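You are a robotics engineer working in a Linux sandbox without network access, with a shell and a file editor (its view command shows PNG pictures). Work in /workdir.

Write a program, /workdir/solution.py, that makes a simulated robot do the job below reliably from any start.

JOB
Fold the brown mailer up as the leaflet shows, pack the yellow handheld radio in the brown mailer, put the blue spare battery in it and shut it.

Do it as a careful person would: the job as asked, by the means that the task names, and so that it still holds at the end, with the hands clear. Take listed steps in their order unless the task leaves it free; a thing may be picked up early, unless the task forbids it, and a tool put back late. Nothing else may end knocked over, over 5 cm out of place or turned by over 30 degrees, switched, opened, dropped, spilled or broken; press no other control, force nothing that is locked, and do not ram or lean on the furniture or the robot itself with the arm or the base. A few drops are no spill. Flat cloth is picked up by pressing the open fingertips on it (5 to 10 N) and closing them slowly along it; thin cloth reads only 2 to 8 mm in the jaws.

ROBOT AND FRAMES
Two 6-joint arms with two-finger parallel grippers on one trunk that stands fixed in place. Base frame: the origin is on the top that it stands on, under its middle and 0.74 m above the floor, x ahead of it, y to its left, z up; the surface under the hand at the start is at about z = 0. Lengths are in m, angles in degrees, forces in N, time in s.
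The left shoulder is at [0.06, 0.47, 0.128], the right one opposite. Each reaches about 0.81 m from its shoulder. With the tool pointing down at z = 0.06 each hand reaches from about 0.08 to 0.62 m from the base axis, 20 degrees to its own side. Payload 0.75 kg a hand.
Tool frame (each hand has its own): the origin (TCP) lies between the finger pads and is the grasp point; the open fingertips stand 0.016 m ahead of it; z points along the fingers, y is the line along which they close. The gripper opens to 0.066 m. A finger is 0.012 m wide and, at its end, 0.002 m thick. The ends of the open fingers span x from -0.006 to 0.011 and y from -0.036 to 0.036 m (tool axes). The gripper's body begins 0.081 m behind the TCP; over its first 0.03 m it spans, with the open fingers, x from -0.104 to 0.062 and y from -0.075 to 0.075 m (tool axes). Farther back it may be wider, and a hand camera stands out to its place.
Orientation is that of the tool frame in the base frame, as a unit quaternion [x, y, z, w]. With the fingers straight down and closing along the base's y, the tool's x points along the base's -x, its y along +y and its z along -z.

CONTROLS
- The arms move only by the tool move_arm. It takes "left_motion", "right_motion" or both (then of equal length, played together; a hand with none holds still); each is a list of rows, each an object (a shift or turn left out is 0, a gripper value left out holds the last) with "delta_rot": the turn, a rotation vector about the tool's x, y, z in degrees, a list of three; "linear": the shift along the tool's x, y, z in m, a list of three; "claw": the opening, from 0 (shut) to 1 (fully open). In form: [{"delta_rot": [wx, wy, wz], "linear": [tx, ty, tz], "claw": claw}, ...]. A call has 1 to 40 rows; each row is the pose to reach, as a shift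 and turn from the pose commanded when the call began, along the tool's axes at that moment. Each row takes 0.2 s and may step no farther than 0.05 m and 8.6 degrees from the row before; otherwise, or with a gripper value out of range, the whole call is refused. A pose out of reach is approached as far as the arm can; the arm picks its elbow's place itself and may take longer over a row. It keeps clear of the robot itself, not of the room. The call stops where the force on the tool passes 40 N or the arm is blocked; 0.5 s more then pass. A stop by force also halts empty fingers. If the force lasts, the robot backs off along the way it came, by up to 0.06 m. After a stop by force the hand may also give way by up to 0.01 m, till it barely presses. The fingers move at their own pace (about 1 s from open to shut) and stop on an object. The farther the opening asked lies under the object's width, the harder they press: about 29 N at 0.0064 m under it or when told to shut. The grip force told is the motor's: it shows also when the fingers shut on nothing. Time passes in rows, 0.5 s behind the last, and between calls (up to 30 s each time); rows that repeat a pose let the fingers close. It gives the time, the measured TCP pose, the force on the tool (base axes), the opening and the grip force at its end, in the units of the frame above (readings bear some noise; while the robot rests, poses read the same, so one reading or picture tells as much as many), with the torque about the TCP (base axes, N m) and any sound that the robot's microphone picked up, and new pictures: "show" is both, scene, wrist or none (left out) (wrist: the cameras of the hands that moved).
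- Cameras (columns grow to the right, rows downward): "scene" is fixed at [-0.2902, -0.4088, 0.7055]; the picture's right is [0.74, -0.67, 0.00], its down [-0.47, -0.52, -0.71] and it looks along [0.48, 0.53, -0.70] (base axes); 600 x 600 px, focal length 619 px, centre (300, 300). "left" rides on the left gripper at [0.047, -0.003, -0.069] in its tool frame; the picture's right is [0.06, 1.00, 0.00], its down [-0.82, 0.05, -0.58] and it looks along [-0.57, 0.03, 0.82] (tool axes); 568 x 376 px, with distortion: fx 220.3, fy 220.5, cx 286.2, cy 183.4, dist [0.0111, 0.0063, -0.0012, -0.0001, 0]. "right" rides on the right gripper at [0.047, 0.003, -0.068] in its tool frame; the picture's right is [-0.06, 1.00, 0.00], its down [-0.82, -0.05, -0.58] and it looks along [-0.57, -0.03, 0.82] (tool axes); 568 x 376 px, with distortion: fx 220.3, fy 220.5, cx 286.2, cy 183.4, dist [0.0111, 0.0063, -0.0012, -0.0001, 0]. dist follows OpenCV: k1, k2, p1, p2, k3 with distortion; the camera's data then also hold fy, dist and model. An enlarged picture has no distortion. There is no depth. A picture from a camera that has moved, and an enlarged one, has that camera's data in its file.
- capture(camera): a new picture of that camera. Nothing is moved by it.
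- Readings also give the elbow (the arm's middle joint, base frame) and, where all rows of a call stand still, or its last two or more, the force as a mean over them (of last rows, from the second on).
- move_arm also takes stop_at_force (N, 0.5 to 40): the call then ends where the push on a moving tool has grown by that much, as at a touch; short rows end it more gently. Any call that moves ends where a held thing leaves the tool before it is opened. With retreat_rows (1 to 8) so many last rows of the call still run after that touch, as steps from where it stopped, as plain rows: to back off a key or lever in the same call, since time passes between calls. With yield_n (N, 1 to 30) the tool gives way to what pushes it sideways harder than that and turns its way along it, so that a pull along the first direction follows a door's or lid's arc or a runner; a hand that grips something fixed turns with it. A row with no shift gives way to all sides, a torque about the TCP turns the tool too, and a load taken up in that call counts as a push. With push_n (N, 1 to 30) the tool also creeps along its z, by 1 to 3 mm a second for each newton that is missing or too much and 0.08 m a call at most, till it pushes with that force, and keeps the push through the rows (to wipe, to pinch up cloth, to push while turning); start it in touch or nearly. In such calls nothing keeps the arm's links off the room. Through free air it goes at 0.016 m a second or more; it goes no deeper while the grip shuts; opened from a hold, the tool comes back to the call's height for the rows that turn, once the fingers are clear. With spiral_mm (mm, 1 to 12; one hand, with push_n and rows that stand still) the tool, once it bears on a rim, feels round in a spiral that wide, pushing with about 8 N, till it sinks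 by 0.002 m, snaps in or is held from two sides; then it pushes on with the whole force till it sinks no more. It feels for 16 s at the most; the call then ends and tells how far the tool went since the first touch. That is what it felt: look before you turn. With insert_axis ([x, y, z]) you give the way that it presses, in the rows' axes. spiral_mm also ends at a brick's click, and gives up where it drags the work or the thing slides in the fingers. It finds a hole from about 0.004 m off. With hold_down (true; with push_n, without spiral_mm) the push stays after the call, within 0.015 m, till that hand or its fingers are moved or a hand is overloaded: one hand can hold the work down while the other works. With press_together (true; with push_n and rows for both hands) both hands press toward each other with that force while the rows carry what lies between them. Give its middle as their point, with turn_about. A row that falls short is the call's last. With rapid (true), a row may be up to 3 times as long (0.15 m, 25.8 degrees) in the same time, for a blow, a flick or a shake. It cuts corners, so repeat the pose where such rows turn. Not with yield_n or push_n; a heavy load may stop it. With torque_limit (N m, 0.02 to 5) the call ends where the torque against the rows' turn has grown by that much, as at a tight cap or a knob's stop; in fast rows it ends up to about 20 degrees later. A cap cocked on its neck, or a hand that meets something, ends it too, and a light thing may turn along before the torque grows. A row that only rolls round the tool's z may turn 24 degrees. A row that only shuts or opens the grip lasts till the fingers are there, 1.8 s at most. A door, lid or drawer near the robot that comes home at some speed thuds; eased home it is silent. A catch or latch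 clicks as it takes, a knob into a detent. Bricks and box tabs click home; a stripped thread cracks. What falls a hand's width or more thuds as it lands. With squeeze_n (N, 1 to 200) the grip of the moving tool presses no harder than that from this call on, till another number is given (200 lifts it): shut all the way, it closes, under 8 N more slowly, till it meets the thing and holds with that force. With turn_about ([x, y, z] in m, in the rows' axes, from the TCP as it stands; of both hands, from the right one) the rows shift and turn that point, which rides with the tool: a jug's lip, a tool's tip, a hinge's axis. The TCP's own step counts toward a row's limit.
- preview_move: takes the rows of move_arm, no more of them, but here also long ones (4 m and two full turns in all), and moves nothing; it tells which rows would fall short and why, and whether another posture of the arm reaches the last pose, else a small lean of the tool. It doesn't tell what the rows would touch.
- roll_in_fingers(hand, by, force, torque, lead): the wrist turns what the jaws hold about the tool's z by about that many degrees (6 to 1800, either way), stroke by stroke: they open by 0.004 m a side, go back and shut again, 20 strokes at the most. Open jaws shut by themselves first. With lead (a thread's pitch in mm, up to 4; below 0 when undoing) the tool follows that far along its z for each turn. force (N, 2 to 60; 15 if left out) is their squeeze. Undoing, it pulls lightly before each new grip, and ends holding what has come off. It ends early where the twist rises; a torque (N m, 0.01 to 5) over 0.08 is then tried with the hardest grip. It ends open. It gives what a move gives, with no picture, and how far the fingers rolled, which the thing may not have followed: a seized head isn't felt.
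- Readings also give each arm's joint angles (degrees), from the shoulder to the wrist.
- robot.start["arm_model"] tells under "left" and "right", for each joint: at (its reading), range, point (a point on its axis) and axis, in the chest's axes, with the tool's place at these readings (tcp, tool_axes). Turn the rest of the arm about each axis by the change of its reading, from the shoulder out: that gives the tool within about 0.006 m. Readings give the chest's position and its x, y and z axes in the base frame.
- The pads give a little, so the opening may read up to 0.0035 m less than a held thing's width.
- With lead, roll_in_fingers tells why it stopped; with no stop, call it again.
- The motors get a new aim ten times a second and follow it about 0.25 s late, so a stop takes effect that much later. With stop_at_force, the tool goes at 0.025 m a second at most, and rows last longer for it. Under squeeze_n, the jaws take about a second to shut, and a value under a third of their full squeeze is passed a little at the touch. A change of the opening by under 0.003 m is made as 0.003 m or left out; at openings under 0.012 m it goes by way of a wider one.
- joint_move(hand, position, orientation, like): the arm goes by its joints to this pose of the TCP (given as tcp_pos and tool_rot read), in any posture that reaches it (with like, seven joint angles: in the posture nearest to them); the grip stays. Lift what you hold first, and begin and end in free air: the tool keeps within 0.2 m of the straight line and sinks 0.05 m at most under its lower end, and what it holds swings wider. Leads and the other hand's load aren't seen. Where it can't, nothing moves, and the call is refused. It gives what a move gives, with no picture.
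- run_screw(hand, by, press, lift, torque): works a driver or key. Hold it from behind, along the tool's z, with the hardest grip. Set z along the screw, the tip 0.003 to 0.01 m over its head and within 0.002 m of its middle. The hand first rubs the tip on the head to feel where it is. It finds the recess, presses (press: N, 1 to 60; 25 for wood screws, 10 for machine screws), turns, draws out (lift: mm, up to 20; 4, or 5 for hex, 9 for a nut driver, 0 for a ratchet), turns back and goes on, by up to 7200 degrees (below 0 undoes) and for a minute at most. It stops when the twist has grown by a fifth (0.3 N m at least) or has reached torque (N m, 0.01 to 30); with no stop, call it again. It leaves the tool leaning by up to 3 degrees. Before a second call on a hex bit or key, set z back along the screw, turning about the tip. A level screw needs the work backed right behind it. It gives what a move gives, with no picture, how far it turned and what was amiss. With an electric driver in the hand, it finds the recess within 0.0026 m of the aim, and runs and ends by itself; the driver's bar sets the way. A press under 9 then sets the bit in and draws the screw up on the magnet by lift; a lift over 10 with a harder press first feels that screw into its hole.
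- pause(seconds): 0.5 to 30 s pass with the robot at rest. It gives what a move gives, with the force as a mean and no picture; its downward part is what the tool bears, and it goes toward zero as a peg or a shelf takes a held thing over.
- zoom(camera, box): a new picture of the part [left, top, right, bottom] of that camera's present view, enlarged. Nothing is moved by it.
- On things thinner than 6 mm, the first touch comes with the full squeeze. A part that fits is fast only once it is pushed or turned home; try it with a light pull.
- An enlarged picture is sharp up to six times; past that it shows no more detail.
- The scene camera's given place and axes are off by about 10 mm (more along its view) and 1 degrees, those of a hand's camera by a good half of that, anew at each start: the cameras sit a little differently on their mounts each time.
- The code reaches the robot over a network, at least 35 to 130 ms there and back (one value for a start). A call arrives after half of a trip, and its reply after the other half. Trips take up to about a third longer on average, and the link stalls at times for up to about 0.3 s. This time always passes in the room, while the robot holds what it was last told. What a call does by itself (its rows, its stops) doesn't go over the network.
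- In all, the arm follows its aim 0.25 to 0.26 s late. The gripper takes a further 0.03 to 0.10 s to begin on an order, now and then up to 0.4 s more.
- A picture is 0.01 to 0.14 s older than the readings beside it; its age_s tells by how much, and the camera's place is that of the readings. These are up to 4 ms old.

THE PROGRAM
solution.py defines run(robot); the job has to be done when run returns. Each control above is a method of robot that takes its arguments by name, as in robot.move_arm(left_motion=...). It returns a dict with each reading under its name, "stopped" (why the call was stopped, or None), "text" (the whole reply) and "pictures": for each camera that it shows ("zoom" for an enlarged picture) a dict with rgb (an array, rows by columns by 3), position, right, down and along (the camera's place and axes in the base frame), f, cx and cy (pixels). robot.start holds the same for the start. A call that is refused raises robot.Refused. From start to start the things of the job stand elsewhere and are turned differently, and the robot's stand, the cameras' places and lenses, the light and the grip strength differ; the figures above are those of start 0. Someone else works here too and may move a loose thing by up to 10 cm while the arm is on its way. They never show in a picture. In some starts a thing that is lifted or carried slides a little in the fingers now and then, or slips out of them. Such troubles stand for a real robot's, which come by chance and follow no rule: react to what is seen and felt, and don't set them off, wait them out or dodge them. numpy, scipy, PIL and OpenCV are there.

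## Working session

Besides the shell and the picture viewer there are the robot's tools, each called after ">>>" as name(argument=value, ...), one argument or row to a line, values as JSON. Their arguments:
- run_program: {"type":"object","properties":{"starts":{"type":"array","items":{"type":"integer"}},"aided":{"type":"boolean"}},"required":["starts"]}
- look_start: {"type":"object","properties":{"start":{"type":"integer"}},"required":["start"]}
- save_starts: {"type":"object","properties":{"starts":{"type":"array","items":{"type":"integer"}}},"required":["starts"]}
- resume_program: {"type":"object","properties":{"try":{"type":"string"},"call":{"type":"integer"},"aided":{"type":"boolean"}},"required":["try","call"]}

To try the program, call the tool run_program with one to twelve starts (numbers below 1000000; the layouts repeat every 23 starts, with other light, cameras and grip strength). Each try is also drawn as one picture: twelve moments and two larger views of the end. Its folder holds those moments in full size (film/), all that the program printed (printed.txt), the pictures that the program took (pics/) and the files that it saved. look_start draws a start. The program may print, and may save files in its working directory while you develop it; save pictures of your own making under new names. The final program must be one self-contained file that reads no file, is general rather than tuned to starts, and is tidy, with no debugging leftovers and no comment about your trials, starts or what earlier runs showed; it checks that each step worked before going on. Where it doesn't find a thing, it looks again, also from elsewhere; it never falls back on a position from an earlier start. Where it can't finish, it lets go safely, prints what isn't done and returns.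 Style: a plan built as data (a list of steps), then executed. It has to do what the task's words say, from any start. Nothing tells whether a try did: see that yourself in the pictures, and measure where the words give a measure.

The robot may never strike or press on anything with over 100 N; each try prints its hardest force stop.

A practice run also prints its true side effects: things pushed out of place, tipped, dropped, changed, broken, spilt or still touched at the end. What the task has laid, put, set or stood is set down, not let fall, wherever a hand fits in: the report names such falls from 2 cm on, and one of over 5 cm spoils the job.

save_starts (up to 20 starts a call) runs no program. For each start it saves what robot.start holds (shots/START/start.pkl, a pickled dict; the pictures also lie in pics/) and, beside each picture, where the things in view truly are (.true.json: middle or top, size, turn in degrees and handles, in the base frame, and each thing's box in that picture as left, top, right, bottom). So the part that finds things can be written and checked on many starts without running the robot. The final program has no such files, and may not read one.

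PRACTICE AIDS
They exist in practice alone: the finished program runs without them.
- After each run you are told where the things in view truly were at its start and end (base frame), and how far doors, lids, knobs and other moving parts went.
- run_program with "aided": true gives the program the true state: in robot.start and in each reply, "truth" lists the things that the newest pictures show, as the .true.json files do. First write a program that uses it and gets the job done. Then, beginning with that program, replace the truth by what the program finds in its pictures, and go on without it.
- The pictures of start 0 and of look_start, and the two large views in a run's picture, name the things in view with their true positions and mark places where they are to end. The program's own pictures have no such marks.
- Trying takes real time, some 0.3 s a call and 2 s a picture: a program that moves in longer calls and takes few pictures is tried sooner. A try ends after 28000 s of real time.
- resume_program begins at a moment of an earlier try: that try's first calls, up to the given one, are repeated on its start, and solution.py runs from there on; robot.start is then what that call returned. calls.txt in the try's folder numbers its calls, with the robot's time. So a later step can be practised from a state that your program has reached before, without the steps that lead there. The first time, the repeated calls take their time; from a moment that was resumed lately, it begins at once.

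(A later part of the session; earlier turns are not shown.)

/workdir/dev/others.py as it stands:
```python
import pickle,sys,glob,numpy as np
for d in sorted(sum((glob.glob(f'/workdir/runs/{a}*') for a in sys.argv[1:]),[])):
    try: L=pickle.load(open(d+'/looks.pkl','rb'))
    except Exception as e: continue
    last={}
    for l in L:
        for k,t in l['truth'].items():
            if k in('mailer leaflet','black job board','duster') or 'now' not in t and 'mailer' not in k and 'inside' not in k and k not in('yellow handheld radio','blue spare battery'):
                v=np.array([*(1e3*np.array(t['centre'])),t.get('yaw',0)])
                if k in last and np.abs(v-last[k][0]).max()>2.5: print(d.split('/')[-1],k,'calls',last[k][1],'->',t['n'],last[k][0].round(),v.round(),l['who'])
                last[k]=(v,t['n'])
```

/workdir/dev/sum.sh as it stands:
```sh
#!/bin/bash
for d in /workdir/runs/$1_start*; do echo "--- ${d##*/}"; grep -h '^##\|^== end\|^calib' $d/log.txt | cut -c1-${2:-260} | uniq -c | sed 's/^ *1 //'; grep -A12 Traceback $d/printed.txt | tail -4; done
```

>>> run_program(
  starts=[57,60,64,66,67,68],
  aided=true,
)

```text
start 57: the program ran to its end; ended at 485 s after 325 calls; force stops 0; side effects: none; picture: runs/072_start57/film.png
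truly, at the start (base frame, m): brown mailer middle [0.159, 0.108, 0.002], turned -122.0 degrees; yellow handheld radio middle [0.197, -0.249, 0.021], turned -85.0 degrees; brown mailer inside top [0.162, 0.106, 0.003], turned -122.0 degrees; blue spare battery middle [0.096, -0.249, 0.019], turned -92.0 degrees; brown mailer left lid wing middle [0.359, 0.106, 0.002], turned to 0.0 degrees (shut 90.0, open 0.0); brown mailer lid middle [0.304, 0.018, 0.002], turned to -0.0 degrees (shut 90.0, open 0.0); brown mailer left back ear middle [0.29, 0.158, 0.002], turned to 0.0 degrees (shut 90.0, open 0.0); brown mailer tuck flap middle [0.373, -0.025, 0.002], turned to -0.0 degrees (shut 90.0, open 0.0); brown mailer back wall middle [0.232, 0.062, 0.002], turned to -0.0 degrees (shut 90.0, open 0.0); brown mailer right lid wing middle [0.25, -0.07, 0.002], turned to 0.0 degrees (shut 90.0, open 0.0); mailer leaflet middle [0.578, 0.13, 0.133], turned -89.0 degrees; brown mailer left outer wall middle [0.224, 0.213, 0.002], turned to -0.0 degrees (shut 90.0, open 0.0); brown mailer right back ear middle [0.172, -0.031, 0.002], turned to 0.0 degrees (shut 90.0, open 0.0); brown mailer left wall top middle [0.243, 0.244, 0.002], turned to 0.0 degrees (shut 90.0, open 0.0); brown mailer left inner wall middle [0.261, 0.273, 0.002], turned to 0.0 degrees (shut 90.0, open 0.0); black job board middle [0.141, -0.248, 0.012], turned -88.0 degrees
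truly, at the end (base frame, m): brown mailer middle [0.216, 0.147, 0.002], turned -100.0 degrees; yellow handheld radio middle [0.197, -0.249, 0.021], turned -85.0 degrees; brown mailer inside top [0.22, 0.146, 0.003], turned -100.0 degrees; blue spare battery middle [0.096, -0.249, 0.019], turned -92.0 degrees; brown mailer left inner wall middle [0.25, 0.338, 0.002], turned to -0.0 degrees (shut 90.0, open 0.0); brown mailer left lid wing middle [0.353, 0.228, 0.084], turned to 0.2 degrees (shut 90.0, open 0.0); brown mailer left wall top middle [0.244, 0.303, 0.002], turned to 0.0 degrees (shut 90.0, open 0.0); brown mailer left back ear middle [0.271, 0.228, 0.038], turned to 85.3 degrees (shut 90.0, open 0.0); brown mailer left front ear middle [0.2, 0.24, 0.034], turned to 85.8 degrees (shut 90.0, open 0.0); brown mailer left outer wall middle [0.238, 0.268, 0.002], turned to 0.3 degrees (shut 90.0, open 0.0); duster middle [0.352, 0.551, 0.018], its own corners [[0.282, 0.526, 0.001], [0.23, 0.578, 0.007], [0.5, 0.557, 0.001], [0.378, 0.436, 0.001]], 28% lying open; black job board middle [0.141, -0.248, 0.012], turned -88.0 degrees; brown mailer lid middle [0.335, 0.126, 0.084], turned to -51.1 degrees (shut 90.0, open 0.0); brown mailer back wall middle [0.278, 0.136, 0.033], turned to 73.8 degrees (shut 90.0, open 0.0); brown mailer front wall middle [0.161, 0.156, 0.034], turned to 85.9 degrees (shut 90.0, open 0.0); brown mailer tuck flap middle [0.409, 0.113, 0.116], turned to 0.7 degrees (shut 90.0, open 0.0)
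truly, parts that move: brown mailer left lid wing turns from 90 (shut) to 0 (open) degrees: 0 at the start, 0 to 0.2 on the way, 0.2 at the end; brown mailer lid turns from 90 (shut) to 0 (open) degrees: -0 at the start, -97.6 to 82.2 on the way, -51.1 at the end; brown mailer left back ear turns from 90 (shut) to 0 (open) degrees: 0 at the start, -8.2 to 146.9 on the way, 85.3 at the end; brown mailer tuck flap turns from 90 (shut) to 0 (open) degrees: -0 at the start, -0 to 9.2 on the way, 0.7 at the end; brown mailer back wall turns from 90 (shut) to 0 (open) degrees: -0 at the start, -0.1 to 140.2 on the way, 73.8 at the end; brown mailer right lid wing turns from 90 (shut) to 0 (open) degrees: 0 at the start, 0 to 0.4 on the way, 0.3 at the end; brown mailer left outer wall turns from 90 (shut) to 0 (open) degrees: -0 at the start, -0 to 0.5 on the way, 0.3 at the end; brown mailer right back ear turns from 90 (shut) to 0 (open) degrees: 0 at the start, -8.2 to 147.1 on the way, 85.4 at the end
Trouble with the step 'raise the front wall': the left hand did not get the front; its fingers stand 0 mm apart.
Trouble with the step 'roll the right side over': the right inner wall has landed on something.
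Trouble with the step 'roll the right side over': the right inner wall has landed on something.
Trouble with the step 'roll the right side over': the right inner wall has landed on something.
Trouble with the step 'roll the right side over': the right inner wall has landed on something.
LEFT 13

start 60: the program ran to its end; ended at 620 s after 390 calls; force stops 0; side effects: none; picture: runs/072_start60/film.png
truly, at the start (base frame, m): brown mailer middle [0.156, 0.147, 0.002], turned -92.0 degrees; yellow handheld radio middle [0.136, -0.223, 0.021], turned -86.0 degrees; brown mailer inside top [0.16, 0.147, 0.003], turned -92.0 degrees; blue spare battery middle [0.035, -0.221, 0.019], turned -93.0 degrees; brown mailer tuck flap middle [0.408, 0.138, 0.002], turned to -0.0 degrees (shut 90.0, open 0.0); brown mailer lid middle [0.327, 0.141, 0.002], turned to -0.0 degrees (shut 90.0, open 0.0); brown mailer left lid wing middle [0.331, 0.244, 0.002], turned to 0.0 degrees (shut 90.0, open 0.0); brown mailer right lid wing middle [0.323, 0.037, 0.002], turned to 0.0 degrees (shut 90.0, open 0.0); brown mailer back wall middle [0.242, 0.144, 0.002], turned to -0.0 degrees (shut 90.0, open 0.0); brown mailer left back ear middle [0.245, 0.255, 0.002], turned to 0.0 degrees (shut 90.0, open 0.0); mailer leaflet middle [0.565, -0.026, 0.133], turned -82.0 degrees; brown mailer right back ear middle [0.237, 0.033, 0.002], turned to 0.0 degrees (shut 90.0, open 0.0); brown mailer right inner wall middle [0.148, -0.047, 0.002], turned to 0.0 degrees (shut 90.0, open 0.0); brown mailer right wall top middle [0.15, -0.012, 0.002], turned to 0.0 degrees (shut 90.0, open 0.0); brown mailer right outer wall middle [0.151, 0.024, 0.002], turned to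 -0.0 degrees (shut 90.0, open 0.0); brown mailer left outer wall middle [0.161, 0.271, 0.002], turned to -0.0 degrees (shut 90.0, open 0.0)
truly, at the end (base frame, m): brown mailer middle [0.201, 0.003, 0.002], turned -21.0 degrees; duster middle [0.352, 0.551, 0.018], its own corners [[0.282, 0.526, 0.001], [0.23, 0.578, 0.007], [0.5, 0.557, 0.001], [0.378, 0.436, 0.001]], 28% lying open; black job board middle [0.08, -0.22, 0.012], turned -89.0 degrees; brown mailer right wall top middle [0.282, -0.029, 0.067], turned to 89.6 degrees (shut 90.0, open 0.0); brown mailer back wall middle [0.22, 0.053, 0.034], turned to 91.0 degrees (shut 90.0, open 0.0); brown mailer front wall middle [0.181, -0.048, 0.034], turned to 89.3 degrees (shut 90.0, open 0.0); brown mailer right outer wall middle [0.285, -0.03, 0.034], turned to 89.6 degrees (shut 90.0, open 0.0); brown mailer right inner wall middle [0.279, -0.028, 0.035], turned to 89.8 degrees (shut 90.0, open 0.0); brown mailer left wall top middle [0.119, 0.035, 0.067], turned to 89.5 degrees (shut 90.0, open 0.0); brown mailer lid middle [0.201, 0.003, 0.064], turned to 91.5 degrees (shut 90.0, open 0.0); brown mailer left lid wing middle [0.128, 0.033, 0.04], turned to 93.1 degrees (shut 90.0, open 0.0); brown mailer left inner wall middle [0.122, 0.033, 0.035], turned to 89.9 degrees (shut 90.0, open 0.0); brown mailer left outer wall middle [0.116, 0.036, 0.034], turned to 89.6 degrees (shut 90.0, open 0.0)
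truly, parts that move: brown mailer tuck flap turns from 90 (shut) to 0 (open) degrees: -0 at the start, -0 to 116.4 on the way, 88.1 at the end; brown mailer lid turns from 90 (shut) to 0 (open) degrees: -0 at the start, -95.9 to 91.5 on the way, 91.5 at the end; brown mailer left lid wing turns from 90 (shut) to 0 (open) degrees: 0 at the start, -0.1 to 162.6 on the way, 93.1 at the end; brown mailer right lid wing turns from 90 (shut) to 0 (open) degrees: 0 at the start, 0 to 165.9 on the way, 94.3 at the end; brown mailer back wall turns from 90 (shut) to 0 (open) degrees: -0 at the start, -0.1 to 138.8 on the way, 91 at the end; brown mailer left back ear turns from 90 (shut) to 0 (open) degrees: 0 at the start, -6 to 148.7 on the way, 89.5 at the end; brown mailer right back ear turns from 90 (shut) to 0 (open) degrees: 0 at the start, -6 to 146.3 on the way, 89.5 at the end; brown mailer right inner wall turns from 90 (shut) to 0 (open) degrees: 0 at the start, -0.1 to 106.8 on the way, 89.8 at the end
LEFT 0

start 64: the program ran to its end; ended at 629 s after 392 calls; force stops 0; side effects: none; picture: runs/072_start64/film.png
truly, at the start (base frame, m): brown mailer middle [0.105, 0.148, 0.002], turned -88.0 degrees; yellow handheld radio middle [0.231, -0.288, 0.021], turned -174.0 degrees; brown mailer inside top [0.109, 0.148, 0.003], turned -88.0 degrees; blue spare battery middle [0.229, -0.187, 0.019], turned 179.0 degrees; black job board middle [0.232, -0.232, 0.012], turned -177.0 degrees; brown mailer tuck flap middle [0.358, 0.157, 0.002], turned to -0.0 degrees (shut 90.0, open 0.0); brown mailer lid middle [0.277, 0.154, 0.002], turned to -0.0 degrees (shut 90.0, open 0.0); brown mailer right inner wall middle [0.113, -0.047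, 0.002], turned to 0.0 degrees (shut 90.0, open 0.0); brown mailer right back ear middle [0.195, 0.04, 0.002], turned to 0.0 degrees (shut 90.0, open 0.0); brown mailer right lid wing middle [0.281, 0.051, 0.002], turned to 0.0 degrees (shut 90.0, open 0.0); brown mailer right wall top middle [0.112, -0.012, 0.002], turned to 0.0 degrees (shut 90.0, open 0.0); brown mailer back wall middle [0.192, 0.151, 0.002], turned to -0.0 degrees (shut 90.0, open 0.0); brown mailer left lid wing middle [0.273, 0.258, 0.002], turned to 0.0 degrees (shut 90.0, open 0.0); brown mailer right outer wall middle [0.11, 0.024, 0.002], turned to -0.0 degrees (shut 90.0, open 0.0); brown mailer left back ear middle [0.186, 0.262, 0.002], turned to 0.0 degrees (shut 90.0, open 0.0); mailer leaflet middle [0.592, 0.075, 0.133], turned -87.0 degrees
truly, at the end (base frame, m): brown mailer middle [0.184, -0.002, 0.002], turned -21.0 degrees; black job board middle [0.232, -0.232, 0.012], turned -177.0 degrees; duster middle [0.352, 0.551, 0.018], its own corners [[0.282, 0.526, 0.001], [0.23, 0.578, 0.007], [0.5, 0.556, 0.001], [0.378, 0.436, 0.001]], 28% lying open; brown mailer right wall top middle [0.266, -0.034, 0.067], turned to 88.2 degrees (shut 90.0, open 0.0); brown mailer back wall middle [0.203, 0.048, 0.034], turned to 91.0 degrees (shut 90.0, open 0.0); brown mailer front wall middle [0.164, -0.053, 0.034], turned to 89.3 degrees (shut 90.0, open 0.0); brown mailer right outer wall middle [0.269, -0.035, 0.034], turned to 89.6 degrees (shut 90.0, open 0.0); brown mailer right inner wall middle [0.262, -0.033, 0.035], turned to 91.1 degrees (shut 90.0, open 0.0); brown mailer left wall top middle [0.102, 0.03, 0.067], turned to 87.7 degrees (shut 90.0, open 0.0); brown mailer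 lid middle [0.184, -0.002, 0.064], turned to 91.5 degrees (shut 90.0, open 0.0); brown mailer left lid wing middle [0.111, 0.028, 0.04], turned to 90.1 degrees (shut 90.0, open 0.0); brown mailer left outer wall middle [0.099, 0.031, 0.034], turned to 89.6 degrees (shut 90.0, open 0.0)
truly, parts that move: brown mailer tuck flap turns from 90 (shut) to 0 (open) degrees: -0 at the start, -0 to 117.4 on the way, 88.1 at the end; brown mailer lid turns from 90 (shut) to 0 (open) degrees: -0 at the start, -97.1 to 91.5 on the way, 91.5 at the end; brown mailer right inner wall turns from 90 (shut) to 0 (open) degrees: 0 at the start, -0.1 to 110.1 on the way, 91.1 at the end; brown mailer right back ear turns from 90 (shut) to 0 (open) degrees: 0 at the start, -7.6 to 145.2 on the way, 89.5 at the end; brown mailer right lid wing turns from 90 (shut) to 0 (open) degrees: 0 at the start, 0 to 161.3 on the way, 92.2 at the end; brown mailer right wall top turns from 90 (shut) to 0 (open) degrees: 0 at the start, -0.1 to 99 on the way, 88.2 at the end; brown mailer back wall turns from 90 (shut) to 0 (open) degrees: -0 at the start, -0.1 to 139.9 on the way, 91 at the end; brown mailer left lid wing turns from 90 (shut) to 0 (open) degrees: 0 at the start, -0.1 to 158 on the way, 90.1 at the end
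LEFT 0

start 66: the program ran to its end; ended at 463 s after 307 calls; force stops 0; side effects: none; picture: runs/072_start66/film.png
truly, at the start (base frame, m): brown mailer middle [0.131, 0.16, 0.002], turned -74.0 degrees; yellow handheld radio middle [0.17, -0.246, 0.021], turned -88.0 degrees; brown mailer inside top [0.135, 0.161, 0.003], turned -74.0 degrees; blue spare battery middle [0.07, -0.24, 0.019], turned -95.0 degrees; brown mailer right lid wing middle [0.324, 0.107, 0.002], turned to 0.0 degrees (shut 90.0, open 0.0); brown mailer lid middle [0.296, 0.207, 0.002], turned to -0.0 degrees (shut 90.0, open 0.0); brown mailer tuck flap middle [0.374, 0.229, 0.002], turned to -0.0 degrees (shut 90.0, open 0.0); brown mailer right back ear middle [0.243, 0.076, 0.002], turned to 0.0 degrees (shut 90.0, open 0.0); brown mailer back wall middle [0.214, 0.184, 0.002], turned to -0.0 degrees (shut 90.0, open 0.0); mailer leaflet middle [0.545, 0.058, 0.133], turned -103.0 degrees; brown mailer right inner wall middle [0.184, -0.027, 0.002], turned to 0.0 degrees (shut 90.0, open 0.0); brown mailer left lid wing middle [0.268, 0.306, 0.002], turned to 0.0 degrees (shut 90.0, open 0.0); black job board middle [0.115, -0.241, 0.012], turned -91.0 degrees; brown mailer right outer wall middle [0.165, 0.041, 0.002], turned to -0.0 degrees (shut 90.0, open 0.0); brown mailer right wall top middle [0.174, 0.007, 0.002], turned to 0.0 degrees (shut 90.0, open 0.0); brown mailer left back ear middle [0.183, 0.291, 0.002], turned to 0.0 degrees (shut 90.0, open 0.0)
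truly, at the end (base frame, m): brown mailer middle [0.218, 0.139, 0.002], turned -98.0 degrees; yellow handheld radio middle [0.17, -0.246, 0.021], turned -88.0 degrees; brown mailer inside top [0.222, 0.138, 0.003], turned -98.0 degrees; blue spare battery middle [0.07, -0.24, 0.019], turned -95.0 degrees; brown mailer left lid wing middle [0.352, 0.224, 0.084], turned to 0.4 degrees (shut 90.0, open 0.0); brown mailer left inner wall middle [0.245, 0.331, 0.002], turned to 0.0 degrees (shut 90.0, open 0.0); brown mailer left wall top middle [0.24, 0.296, 0.002], turned to -0.0 degrees (shut 90.0, open 0.0); brown mailer left back ear middle [0.27, 0.221, 0.038], turned to 85.1 degrees (shut 90.0, open 0.0); brown mailer left front ear middle [0.198, 0.231, 0.034], turned to 86.0 degrees (shut 90.0, open 0.0); brown mailer left outer wall middle [0.235, 0.261, 0.002], turned to 0.2 degrees (shut 90.0, open 0.0); duster middle [0.352, 0.551, 0.018], its own corners [[0.282, 0.526, 0.001], [0.23, 0.578, 0.007], [0.5, 0.557, 0.001], [0.378, 0.436, 0.001]], 28% lying open; black job board middle [0.115, -0.241, 0.012], turned -91.0 degrees; brown mailer lid middle [0.338, 0.121, 0.084], turned to -51.5 degrees (shut 90.0, open 0.0); brown mailer back wall middle [0.28, 0.13, 0.033], turned to 73.6 degrees (shut 90.0, open 0.0); brown mailer front wall middle [0.162, 0.147, 0.034], turned to 86.1 degrees (shut 90.0, open 0.0); brown mailer tuck flap middle [0.412, 0.111, 0.114], turned to 0.7 degrees (shut 90.0, open 0.0)
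truly, parts that move: brown mailer right lid wing turns from 90 (shut) to 0 (open) degrees: 0 at the start, 0 to 0.4 on the way, 0.4 at the end; brown mailer lid turns from 90 (shut) to 0 (open) degrees: -0 at the start, -97.5 to 82.3 on the way, -51.5 at the end; brown mailer tuck flap turns from 90 (shut) to 0 (open) degrees: -0 at the start, -0 to 8.8 on the way, 0.7 at the end; brown mailer right back ear turns from 90 (shut) to 0 (open) degrees: 0 at the start, -7.6 to 146.8 on the way, 85.2 at the end; brown mailer back wall turns from 90 (shut) to 0 (open) degrees: -0 at the start, -0.1 to 139.9 on the way, 73.6 at the end; brown mailer right inner wall turns from 90 (shut) to 0 (open) degrees: 0 at the start, 0 to 17.8 on the way, 5 at the end; brown mailer left lid wing turns from 90 (shut) to 0 (open) degrees: 0 at the start, -0.1 to 0.4 on the way, 0.4 at the end; brown mailer right outer wall turns from 90 (shut) to 0 (open) degrees: -0 at the start, -0 to 90.4 on the way, 50.8 at the end
Trouble with the step 'roll the right side over': the right inner wall has landed on something.
Trouble with the step 'roll the right side over': the right inner wall has landed on something.
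Trouble with the step 'roll the right side over': the right inner wall has landed on something.
Trouble with the step 'roll the right side over': the right inner wall has landed on something.
LEFT 13

start 67: the program ran to its end; ended at 640 s after 419 calls; force stops 0; side effects: none; picture: runs/072_start67/film.png
truly, at the start (base frame, m): brown mailer middle [0.154, 0.099, 0.002], turned -94.0 degrees; brown mailer inside top [0.158, 0.099, 0.003], turned -94.0 degrees; blue spare battery middle [0.099, -0.246, 0.019], turned -89.0 degrees; brown mailer lid middle [0.325, 0.087, 0.002], turned to -0.0 degrees (shut 90.0, open 0.0); brown mailer tuck flap middle [0.406, 0.082, 0.002], turned to -0.0 degrees (shut 90.0, open 0.0); brown mailer right lid wing middle [0.318, -0.016, 0.002], turned to 0.0 degrees (shut 90.0, open 0.0); brown mailer back wall middle [0.24, 0.093, 0.002], turned to -0.0 degrees (shut 90.0, open 0.0); brown mailer left lid wing middle [0.332, 0.191, 0.002], turned to 0.0 degrees (shut 90.0, open 0.0); brown mailer right back ear middle [0.231, -0.018, 0.002], turned to 0.0 degrees (shut 90.0, open 0.0); mailer leaflet middle [0.57, 0.117, 0.133], turned -99.0 degrees; brown mailer left back ear middle [0.246, 0.204, 0.002], turned to 0.0 degrees (shut 90.0, open 0.0); brown mailer right outer wall middle [0.145, -0.024, 0.002], turned to -0.0 degrees (shut 90.0, open 0.0); brown mailer left outer wall middle [0.162, 0.222, 0.002], turned to -0.0 degrees (shut 90.0, open 0.0); brown mailer left wall top middle [0.165, 0.258, 0.002], turned to 0.0 degrees (shut 90.0, open 0.0); brown mailer front wall middle [0.068, 0.105, 0.002], turned to 0.0 degrees (shut 90.0, open 0.0); brown mailer left inner wall middle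 [0.167, 0.293, 0.002], turned to 0.0 degrees (shut 90.0, open 0.0)
truly, at the end (base frame, m): brown mailer middle [0.197, 0.002, 0.002], turned -19.0 degrees; duster middle [0.352, 0.551, 0.018], its own corners [[0.282, 0.526, 0.001], [0.23, 0.578, 0.007], [0.5, 0.557, 0.001], [0.378, 0.436, 0.001]], 28% lying open; black job board middle [0.143, -0.242, 0.012], turned -85.0 degrees; brown mailer right wall top middle [0.28, -0.027, 0.067], turned to 88.9 degrees (shut 90.0, open 0.0); brown mailer back wall middle [0.215, 0.052, 0.034], turned to 91.0 degrees (shut 90.0, open 0.0); brown mailer front wall middle [0.18, -0.05, 0.034], turned to 89.3 degrees (shut 90.0, open 0.0); brown mailer right outer wall middle [0.283, -0.028, 0.034], turned to 89.6 degrees (shut 90.0, open 0.0); brown mailer right inner wall middle [0.277, -0.025, 0.035], turned to 90.4 degrees (shut 90.0, open 0.0); mailer leaflet middle [0.57, 0.117, 0.133], turned -99.0 degrees; brown mailer left wall top middle [0.114, 0.03, 0.067], turned to 89.3 degrees (shut 90.0, open 0.0); brown mailer lid middle [0.197, 0.002, 0.064], turned to 91.5 degrees (shut 90.0, open 0.0); brown mailer left lid wing middle [0.124, 0.029, 0.04], turned to 93.7 degrees (shut 90.0, open 0.0); brown mailer left inner wall middle [0.118, 0.029, 0.035], turned to 90.1 degrees (shut 90.0, open 0.0); brown mailer left outer wall middle [0.111, 0.032, 0.034], turned to 89.6 degrees (shut 90.0, open 0.0)
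truly, parts that move: brown mailer lid turns from 90 (shut) to 0 (open) degrees: -0 at the start, -93.9 to 91.5 on the way, 91.5 at the end; brown mailer tuck flap turns from 90 (shut) to 0 (open) degrees: -0 at the start, -0 to 117.3 on the way, 88.1 at the end; brown mailer right lid wing turns from 90 (shut) to 0 (open) degrees: 0 at the start, 0 to 163.2 on the way, 93.1 at the end; brown mailer back wall turns from 90 (shut) to 0 (open) degrees: -0 at the start, -0.1 to 136.2 on the way, 91 at the end; brown mailer left lid wing turns from 90 (shut) to 0 (open) degrees: 0 at the start, 0 to 164.2 on the way, 93.7 at the end; brown mailer right back ear turns from 90 (shut) to 0 (open) degrees: 0 at the start, -4.6 to 147.6 on the way, 89.5 at the end; brown mailer left back ear turns from 90 (shut) to 0 (open) degrees: 0 at the start, -2.6 to 147.6 on the way, 89.5 at the end; brown mailer right outer wall turns from 90 (shut) to 0 (open) degrees: -0 at the start, -0 to 90.4 on the way, 89.6 at the end
Trouble with the step 'lift the right side': it is not seen to have worked.
LEFT 0

start 68: the program ran to its end; ended at 604 s after 387 calls; force stops 0; side effects: none; picture: runs/072_start68/film.png
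truly, at the start (base frame, m): brown mailer middle [0.157, 0.115, 0.002], turned -81.0 degrees; yellow handheld radio middle [0.265, -0.223, 0.021], turned -11.0 degrees; brown mailer inside top [0.161, 0.115, 0.003], turned -81.0 degrees; blue spare battery middle [0.238, -0.321, 0.019], turned -18.0 degrees; black job board middle [0.248, -0.277, 0.012], turned -14.0 degrees; brown mailer back wall middle [0.242, 0.129, 0.002], turned to -0.0 degrees (shut 90.0, open 0.0); brown mailer right back ear middle [0.258, 0.018, 0.002], turned to 0.0 degrees (shut 90.0, open 0.0); brown mailer lid middle [0.326, 0.142, 0.002], turned to -0.0 degrees (shut 90.0, open 0.0); brown mailer right lid wing middle [0.342, 0.04, 0.002], turned to 0.0 degrees (shut 90.0, open 0.0); brown mailer right outer wall middle [0.176, -0.007, 0.002], turned to -0.0 degrees (shut 90.0, open 0.0); brown mailer tuck flap middle [0.406, 0.155, 0.002], turned to -0.0 degrees (shut 90.0, open 0.0); brown mailer right inner wall middle [0.187, -0.077, 0.002], turned to 0.0 degrees (shut 90.0, open 0.0); brown mailer right wall top middle [0.182, -0.043, 0.002], turned to 0.0 degrees (shut 90.0, open 0.0); brown mailer left lid wing middle [0.309, 0.244, 0.002], turned to 0.0 degrees (shut 90.0, open 0.0); brown mailer left back ear middle [0.223, 0.238, 0.002], turned to 0.0 degrees (shut 90.0, open 0.0); mailer leaflet middle [0.549, -0.005, 0.133], turned -108.0 degrees
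truly, at the end (base frame, m): brown mailer middle [0.199, -0.001, 0.002], turned -20.0 degrees; black job board middle [0.248, -0.277, 0.012], turned -14.0 degrees; duster middle [0.352, 0.551, 0.018], its own corners [[0.282, 0.526, 0.001], [0.23, 0.578, 0.007], [0.5, 0.557, 0.001], [0.378, 0.436, 0.001]], 28% lying open; brown mailer right wall top middle [0.282, -0.031, 0.067], turned to 87.8 degrees (shut 90.0, open 0.0); brown mailer back wall middle [0.217, 0.049, 0.034], turned to 91.0 degrees (shut 90.0, open 0.0); brown mailer front wall middle [0.181, -0.053, 0.034], turned to 89.3 degrees (shut 90.0, open 0.0); brown mailer tuck flap middle [0.182, -0.05, 0.033], turned to 88.1 degrees (shut 90.0, open 0.0); brown mailer right outer wall middle [0.285, -0.032, 0.034], turned to 89.6 degrees (shut 90.0, open 0.0); brown mailer right inner wall middle [0.278, -0.03, 0.035], turned to 91.5 degrees (shut 90.0, open 0.0); brown mailer left wall top middle [0.117, 0.028, 0.067], turned to 88.0 degrees (shut 90.0, open 0.0); brown mailer lid middle [0.199, -0.001, 0.064], turned to 91.5 degrees (shut 90.0, open 0.0); brown mailer left lid wing middle [0.126, 0.026, 0.04], turned to 92.4 degrees (shut 90.0, open 0.0); brown mailer left outer wall middle [0.113, 0.029, 0.034], turned to 89.6 degrees (shut 90.0, open 0.0)
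truly, parts that move: brown mailer back wall turns from 90 (shut) to 0 (open) degrees: -0 at the start, -0.1 to 138.3 on the way, 91 at the end; brown mailer right back ear turns from 90 (shut) to 0 (open) degrees: 0 at the start, -5.3 to 145.7 on the way, 89.5 at the end; brown mailer lid turns from 90 (shut) to 0 (open) degrees: -0 at the start, -95.3 to 91.5 on the way, 91.5 at the end; brown mailer right lid wing turns from 90 (shut) to 0 (open) degrees: 0 at the start, 0 to 165.5 on the way, 94.3 at the end; brown mailer right outer wall turns from 90 (shut) to 0 (open) degrees: -0 at the start, -0 to 90.4 on the way, 89.6 at the end; brown mailer tuck flap turns from 90 (shut) to 0 (open) degrees: -0 at the start, -0 to 110.1 on the way, 88.1 at the end; brown mailer right inner wall turns from 90 (shut) to 0 (open) degrees: 0 at the start, -0.2 to 109.6 on the way, 91.5 at the end; brown mailer right wall top turns from 90 (shut) to 0 (open) degrees: 0 at the start, -0.1 to 98.2 on the way, 87.8 at the end
LEFT 0
```

```bash
cd /workdir && dev/sum.sh 072 | grep -v ^calib; python3 dev/others.py 072
```

```text
--- 072_start57
## Trouble with the step 'raise the front wall': the left hand did not get the front; its fingers stand 0 mm apart.
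      4 ## Trouble with the step 'roll the right side over': the right inner wall has landed on something.
== end call 318 t 473.2 back=87 bat[96,-249,19,-92,0] mai[217,146,2,-10,0] front=86 Lbe=89 Lfe=86 lid=-51 Rbe=89 Rfe=116 Rinner=14 Router=88 Rtop=90 tuck=1 rad[197,-249,21,-85,0]
## LEFT 13
--- 072_start60
== end call 383 t 610.6 back=91 bat[188,8,34,-21,0] mai[201,3,2,69,0] front=89 Lbe=90 Lfe=90 Linner=90 Lwing=93 Louter=90 Ltop=90 lid=92 Rbe=90 Rfe=90 Rinner=90 Rwing=94 Router=90 Rtop=90 tuck=88 rad[202,4,14,-21,0]
## LEFT 0
--- 072_start64
== end call 385 t 619.5 back=91 bat[173,4,34,158,0] mai[184,-2,2,69,0] front=89 Lbe=90 Lfe=90 Linner=92 Lwing=90 Louter=90 Ltop=88 lid=92 Rbe=90 Rfe=90 Rinner=91 Rwing=92 Router=90 Rtop=88 tuck=88 rad[186,-3,14,-21,0]
## LEFT 0
--- 072_start66
      4 ## Trouble with the step 'roll the right side over': the right inner wall has landed on something.
== end call 300 t 451.7 back=87 bat[70,-240,19,-95,0] mai[218,137,2,-8,0] front=86 Lbe=88 Lfe=86 lid=-52 Rbe=89 Rfe=117 Rinner=12 Router=89 Rtop=91 tuck=1 rad[170,-246,21,-88,0]
## LEFT 13
--- 072_start67
## Trouble with the step 'lift the right side': it is not seen to have worked.
== end call 412 t 630.9 back=91 bat[181,9,34,-19,0] mai[197,2,2,71,0] front=89 Lbe=90 Lfe=90 Linner=90 Lwing=94 Louter=90 Ltop=89 lid=92 Rbe=90 Rfe=90 Rinner=90 Rwing=93 Router=90 Rtop=89 tuck=88 rad[197,0,14,-19,0]
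## LEFT 0
--- 072_start68
== end call 380 t 595.3 back=91 bat[187,0,34,-21,0] mai[199,-1,2,70,0] front=89 Lbe=90 Lfe=90 Linner=91 Lwing=92 Louter=90 Ltop=88 lid=92 Rbe=90 Rfe=90 Rinner=92 Rwing=94 Router=90 Rtop=88 tuck=88 rad[199,-6,14,-20,0]
## LEFT 0
```

```bash
cd /workdir && for s in 57 66; do echo "-- $s"; awk '/^== 9 /{f=1} f' runs/072_start$s/log.txt | grep -v 'withdraw\|retire\|release\|recover' | cut -c1-210 | head -42; done; for d in runs/07[12]_*; do echo -n "${d##*/} "; grep '^== 9' $d/log.txt | grep -o 'front=[0-9]*\|Rfe=[0-9]*\|Lfe=[0-9]*\|Rbe=[0-9]*\|back=[0-9]*' | tr '\n' ' '; awk '/^== 10 /{f=1} /^== 11 /{f=0} f' $d/log.txt | grep -o 'Rfe=[0-9]*' | tr '\n' ' '; echo; done
```

```text
-- 57
== 9 lift the right side call 200 t 316 > back=71 bat[96,-249,19,-92,0] mai[213,133,2,-9,0] front=85 Lbe=85 Lfe=86 lid=-51 Rbe=85 Rfe=96 tuck=1 rad[197,-249,21,-85,0]
201 slide<bring r[-61,-51,31]e[0,-2,-1]F[-1,-8,14]w2 > back=69 mai[215,140,2,-11,0]
206 LOOK lift_side [220. 138. -10.]->[216. 135. -11.] front=83 back=69 lid=-51 240:381/267:414/398:511 > 
207 bear_down<lift_side~ l[1,43,21]e[1,0,2]F[1,-1,1]w0 > 
208 bear_down<lift_side l[0,41,4]e[0,-1,1]F[0,1,8]w0 > 
209 bear_down<lift_side l[0,42,4]e[0,0,0]F[2,0,15]w0 > 
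210 approach<crack~ r[-2,-233,14]e[-2,2,1]F[0,1,2]w66 > 
213 crack<lift_side r[1,-225,1]e[1,0,1]F[-1,-15,0]w66 l[0,42,4]e[0,0,0]F[2,3,13]w0 > 
214 crack<lift_side r[1,-204,52]e[1,-2,-2]F[-1,-9,2]w66 > Rinner=19 Rtop=28
215 lift_side r[1,-221,6]e[1,-1,2]F[0,-7,1]w66 > Rinner=4 Rtop=8
216 lift_side r[2,-104,117]e[2,-3,-5]F[0,-8,-1]w66 > Rinner=14 Router=68 Rtop=23
217 lift_side r[2,-213,123]e[2,-2,-1]F[0,6,0]w66 > Rinner=6 Router=29 Rtop=10
221 LOOK run<_run_code [216. 135. -11.]->[216. 137. -11.] front=83 back=68 lid=-50 Router=29 Rtop=10 77:173/189:282/262:511 > 
== 10 roll the right side over call 221 t 345 > 
222 take<steady~ l[53,88,132]e[0,1,-1]F[-4,2,-2]w30 > 
225 LOOK take<steady [216. 137. -11.]->[217. 136. -11.] front=82 back=69 lid=-51 Lbe=77 104:247/182:280/300:507 > 
226 take<steady l[45,89,85]e[3,2,1]F[1,0,1]w30 > 
227 take<steady l[37,89,32]e[2,1,-2]F[1,0,5]w2 > mai[217,142,2,-10,0] Lbe=90
228 steady<roll_side l[27,88,25]e[1,1,-1]F[3,-2,0]w2 > back=88
229 start_roll<roll_side r[1,-225,51]e[1,-3,0]F[0,0,2]w0 > Lbe=88
230 roll<start_roll r[0,-76,82]e[0,1,1]F[1,3,6]w27 > mai[213,146,2,-12,0] Lbe=91 Rbe=90 Rinner=14 Router=90 Rtop=28
232 LOOK roll_side [217. 136. -11.]->[214. 141. -12.]  66:142/172:430 > 
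233 roll<crease_side r[4,-74,67]e[4,-4,-2]F[0,-4,9]w28 > Rfe=98 Router=88 Rtop=90
234 roll<crease_side r[4,-73,66]e[4,-3,5]F[1,-6,14]w27 > Rfe=101 Rinner=16 Router=90 Rtop=92
## Trouble with the step 'roll the right side over': the right inner wall has landed on something.
248 LOOK rolled [214. 141. -12.]->[213. 141. -12.] front=83 back=74 lid=-51 Router=51 Rtop=17 Rinner=47 212:393/242:396/315:437 OUTLINE+11149 > 
249 take<steady~ l[38,89,133]e[-2,1,1]F[-3,3,-1]w30 > 
252 LOOK take<steady [213. 141. -12.]->[214. 141. -12.] front=83 back=74 lid=-51 Lbe=79 107:254/246:394/313:435 > 
253 take<steady l[35,88,84]e[0,1,1]F[2,0,2]w30 > 
254 take<steady l[31,87,31]e[-1,-1,-2]F[1,-1,5]w2 > Lbe=89
255 steady<roll_side l[25,88,25]e[0,1,-2]F[3,-3,0]w2 > back=87
256 restart_roll<roll_side~ r[-1,-150,109]e[-1,0,-1]F[0,5,-1]w66 > 
257 restart_roll<roll_side r[0,-70,83]e[0,0,0]F[0,-6,1]w49 > Rbe=89 Router=83 Rtop=66
258 roll<restart_roll r[-1,-75,77]e[-1,0,-2]F[-1,-5,2]w26 > Rinner=8 Rtop=73
260 LOOK roll_side [214. 141. -12.]->[216. 141. -11.]  36:124/172:452 > 
261 roll<crease_side r[-4,-71,68]e[-4,0,-1]F[-1,-3,8]w28 > Rfe=103 Rinner=12 Rtop=91
262 roll<crease_side r[-3,-68,65]e[-3,2,4]F[-1,-1,11]w28 > Rfe=112 Rinner=15 Router=88
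## Trouble with the step 'roll the right side over': the right inner wall has landed on something.
276 LOOK rolled [215. 141. -11.]->[215. 141. -11.] front=83 back=74 lid=-51 Router=50 Rtop=22 Rinner=43 219:395/238:393/313:437 OUTLINE+11687 > 
277 take<steady~ l[40,88,133]e[0,1,0]F[-3,3,-2]w30 > 
280 LOOK take<steady [215. 141. -11.]->[215. 141. -11.] front=83 back=74 lid=-51 Lbe=79 103:251/242:391/312:435 > 
281 take<steady l[35,87,84]e[0,-1,1]F[0,0,2]w30 > 
-- 66
== 9 lift the right side call 173 t 283 > back=71 bat[70,-240,19,-95,0] mai[211,127,2,-9,0] front=86 Lbe=85 Lfe=86 lid=-51 Rbe=85 Rfe=98 tuck=1 rad[170,-246,21,-88,0]
174 slide<bring r[-61,-49,31]e[-2,-2,-1]F[-1,-2,13]w2 > mai[214,138,2,-10,0]
179 LOOK lift_side [220. 138. -10.]->[214. 138. -10.] front=84 back=70 lid=-51 250:382/262:396/385:536 > 
180 bear_down<lift_side~ l[1,42,18]e[1,-1,0]F[1,0,2]w0 > 
181 bear_down<lift_side l[1,42,4]e[1,0,0]F[1,2,10]w0 > 
182 bear_down<lift_side l[1,42,4]e[1,0,0]F[1,3,16]w0 > 
183 approach<crack~ r[1,-233,11]e[1,3,-2]F[0,0,1]w66 > 
186 crack<lift_side r[0,-225,2]e[0,0,1]F[0,-11,0]w66 l[0,42,4]e[0,0,0]F[2,4,14]w0 > 
187 crack<lift_side r[-1,-203,54]e[-1,-1,0]F[-1,-9,0]w66 > Rinner=18 Rtop=30
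188 lift_side r[1,-219,7]e[1,2,2]F[-1,-5,0]w66 > Rinner=3 Rtop=10
189 lift_side r[0,-104,120]e[0,-3,-1]F[0,-8,-2]w66 > Rinner=13 Router=67 Rtop=24
190 lift_side r[0,-212,125]e[0,-1,1]F[0,5,1]w66 > Rinner=4 Router=28 Rtop=11
194 LOOK run<_run_code [214. 138. -10.]->[213. 139. -10.] front=84 back=68 lid=-50 Router=29 Rtop=11 130:203/148:223/318:538 > 
== 10 roll the right side over call 194 t 312 > 
195 take<steady~ l[52,86,132]e[0,-1,-1]F[-4,2,-1]w30 > 
198 LOOK take<steady [213. 139. -10.]->[213. 138. -10.] front=83 back=69 lid=-50 Lbe=80 137:286/165:223/343:540 > 
199 take<steady l[43,87,84]e[1,0,0]F[0,0,2]w30 > 
200 take<steady l[35,87,32]e[0,-1,-3]F[1,-1,3]w2 > mai[213,136,2,-10,0] Lbe=89
201 steady<roll_side l[24,87,25]e[-1,-1,-2]F[3,-2,0]w2 > back=88 mai[211,137,2,-9,0]
202 start_roll<roll_side r[2,-226,53]e[2,-4,2]F[1,-1,1]w0 > 
203 roll<start_roll r[0,-76,85]e[0,1,4]F[0,2,5]w28 > mai[208,141,2,-12,0] Lbe=91 Rbe=90 Rinner=12 Router=90 Rtop=29
205 LOOK roll_side [213. 138. -10.]->[207. 142. -12.]  37:100/230:480 > 
206 roll<crease_side r[7,-74,67]e[7,-4,-2]F[1,-3,7]w28 > Rinner=14 Rtop=91
207 roll<crease_side r[8,-73,65]e[8,-3,4]F[2,-5,12]w28 > Rfe=101
## Trouble with the step 'roll the right side over': the right inner wall has landed on something.
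221 LOOK rolled [207. 141. -12.]->[207. 142. -12.] front=84 back=73 lid=-51 Router=50 Rtop=25 Rinner=36 225:378/253:375/273:457 OUTLINE+11423 > 
222 take<hold_front~ l[-67,84,125]e[0,0,-1]F[3,-1,1]w33 > 
225 LOOK take<hold_front [207. 142. -12.]->[207. 141. -12.] front=84 back=73 lid=-51 123:318/243:374/268:428 > 
226 take<hold_front l[-62,67,78]e[0,0,0]F[1,0,1]w33 > 
227 take<hold_front l[-57,51,31]e[0,1,-1]F[0,0,2]w2 > 
228 lean_front<hold_front l[-57,51,31]e[-1,1,-1]F[-1,1,9]w2 > 
229 slide<bring l[-59,50,31]e[-2,0,-1]F[-2,1,12]w2 > back=71 mai[218,137,2,-10,0]
231 take<steady~ l[39,88,131]e[-1,1,-2]F[-3,2,-1]w30 > 
234 LOOK take<steady [220. 138. -10.]->[218. 137. -10.] front=83 back=70 lid=-51 Lbe=81 130:281/225:354/278:440 > 
235 take<steady l[38,90,84]e[-2,2,0]F[0,-1,2]w30 > 
236 take<steady l[34,87,32]e[1,0,-2]F[2,-2,6]w2 > Lbe=89
237 steady<roll_side l[27,88,25]e[2,0,-1]F[2,-2,3]w2 > back=88
238 restart_roll<roll_side~ r[1,-151,109]e[1,-1,-1]F[2,5,-1]w66 > 
239 restart_roll<roll_side r[2,-70,81]e[2,0,-2]F[0,-7,0]w50 > Rbe=89 Router=85 Rtop=66
240 roll<restart_roll r[1,-75,77]e[1,-1,-2]F[0,-6,1]w27 > Rinner=8 Router=83 Rtop=74
242 LOOK roll_side [218. 137. -10.]->[219. 137.  -9.]  20:108/241:480 > 
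243 roll<crease_side r[-2,-71,68]e[-2,-1,-1]F[-2,-2,8]w28 > Rfe=104 Rinner=11 Rtop=92
071_start102 back=71 front=86 Lfe=86 Rbe=85 Rfe=98 Rfe=92 Rfe=90 
071_start46 back=70 front=86 Lfe=86 Rbe=85 Rfe=97 Rfe=99 Rfe=92 Rfe=90 
071_start47 back=71 front=86 Lfe=86 Rbe=85 Rfe=98 Rfe=101 Rfe=93 Rfe=90 
071_start49 back=70 front=86 Lfe=86 Rbe=86 Rfe=97 Rfe=99 Rfe=93 Rfe=91 
071_start50 back=71 front=85 Lfe=87 Rbe=85 Rfe=98 Rfe=100 Rfe=89 
071_start53 back=72 front=86 Lfe=87 Rbe=86 Rfe=98 Rfe=91 
072_start57 back=71 front=85 Lfe=86 Rbe=85 Rfe=96 Rfe=98 Rfe=101 Rfe=96 Rfe=103 Rfe=112 Rfe=96 Rfe=99 Rfe=107 Rfe=96 Rfe=107 Rfe=116 Rfe=116 Rfe=95 
072_start60 back=70 front=85 Lfe=87 Rbe=85 Rfe=97 Rfe=92 Rfe=90 
072_start64 back=72 front=86 Lfe=86 Rbe=84 Rfe=96 Rfe=98 Rfe=92 Rfe=90 
072_start66 back=71 front=86 Lfe=86 Rbe=85 Rfe=98 Rfe=101 Rfe=98 Rfe=104 Rfe=114 Rfe=98 Rfe=105 Rfe=116 Rfe=98 Rfe=107 Rfe=117 Rfe=117 Rfe=98 
072_start67 back=71 front=86 Lfe=87 Rbe=86 Rfe=98 Rfe=89 
072_start68 back=70 front=85 Lfe=86 Rbe=84 Rfe=98 Rfe=96 Rfe=90 
```

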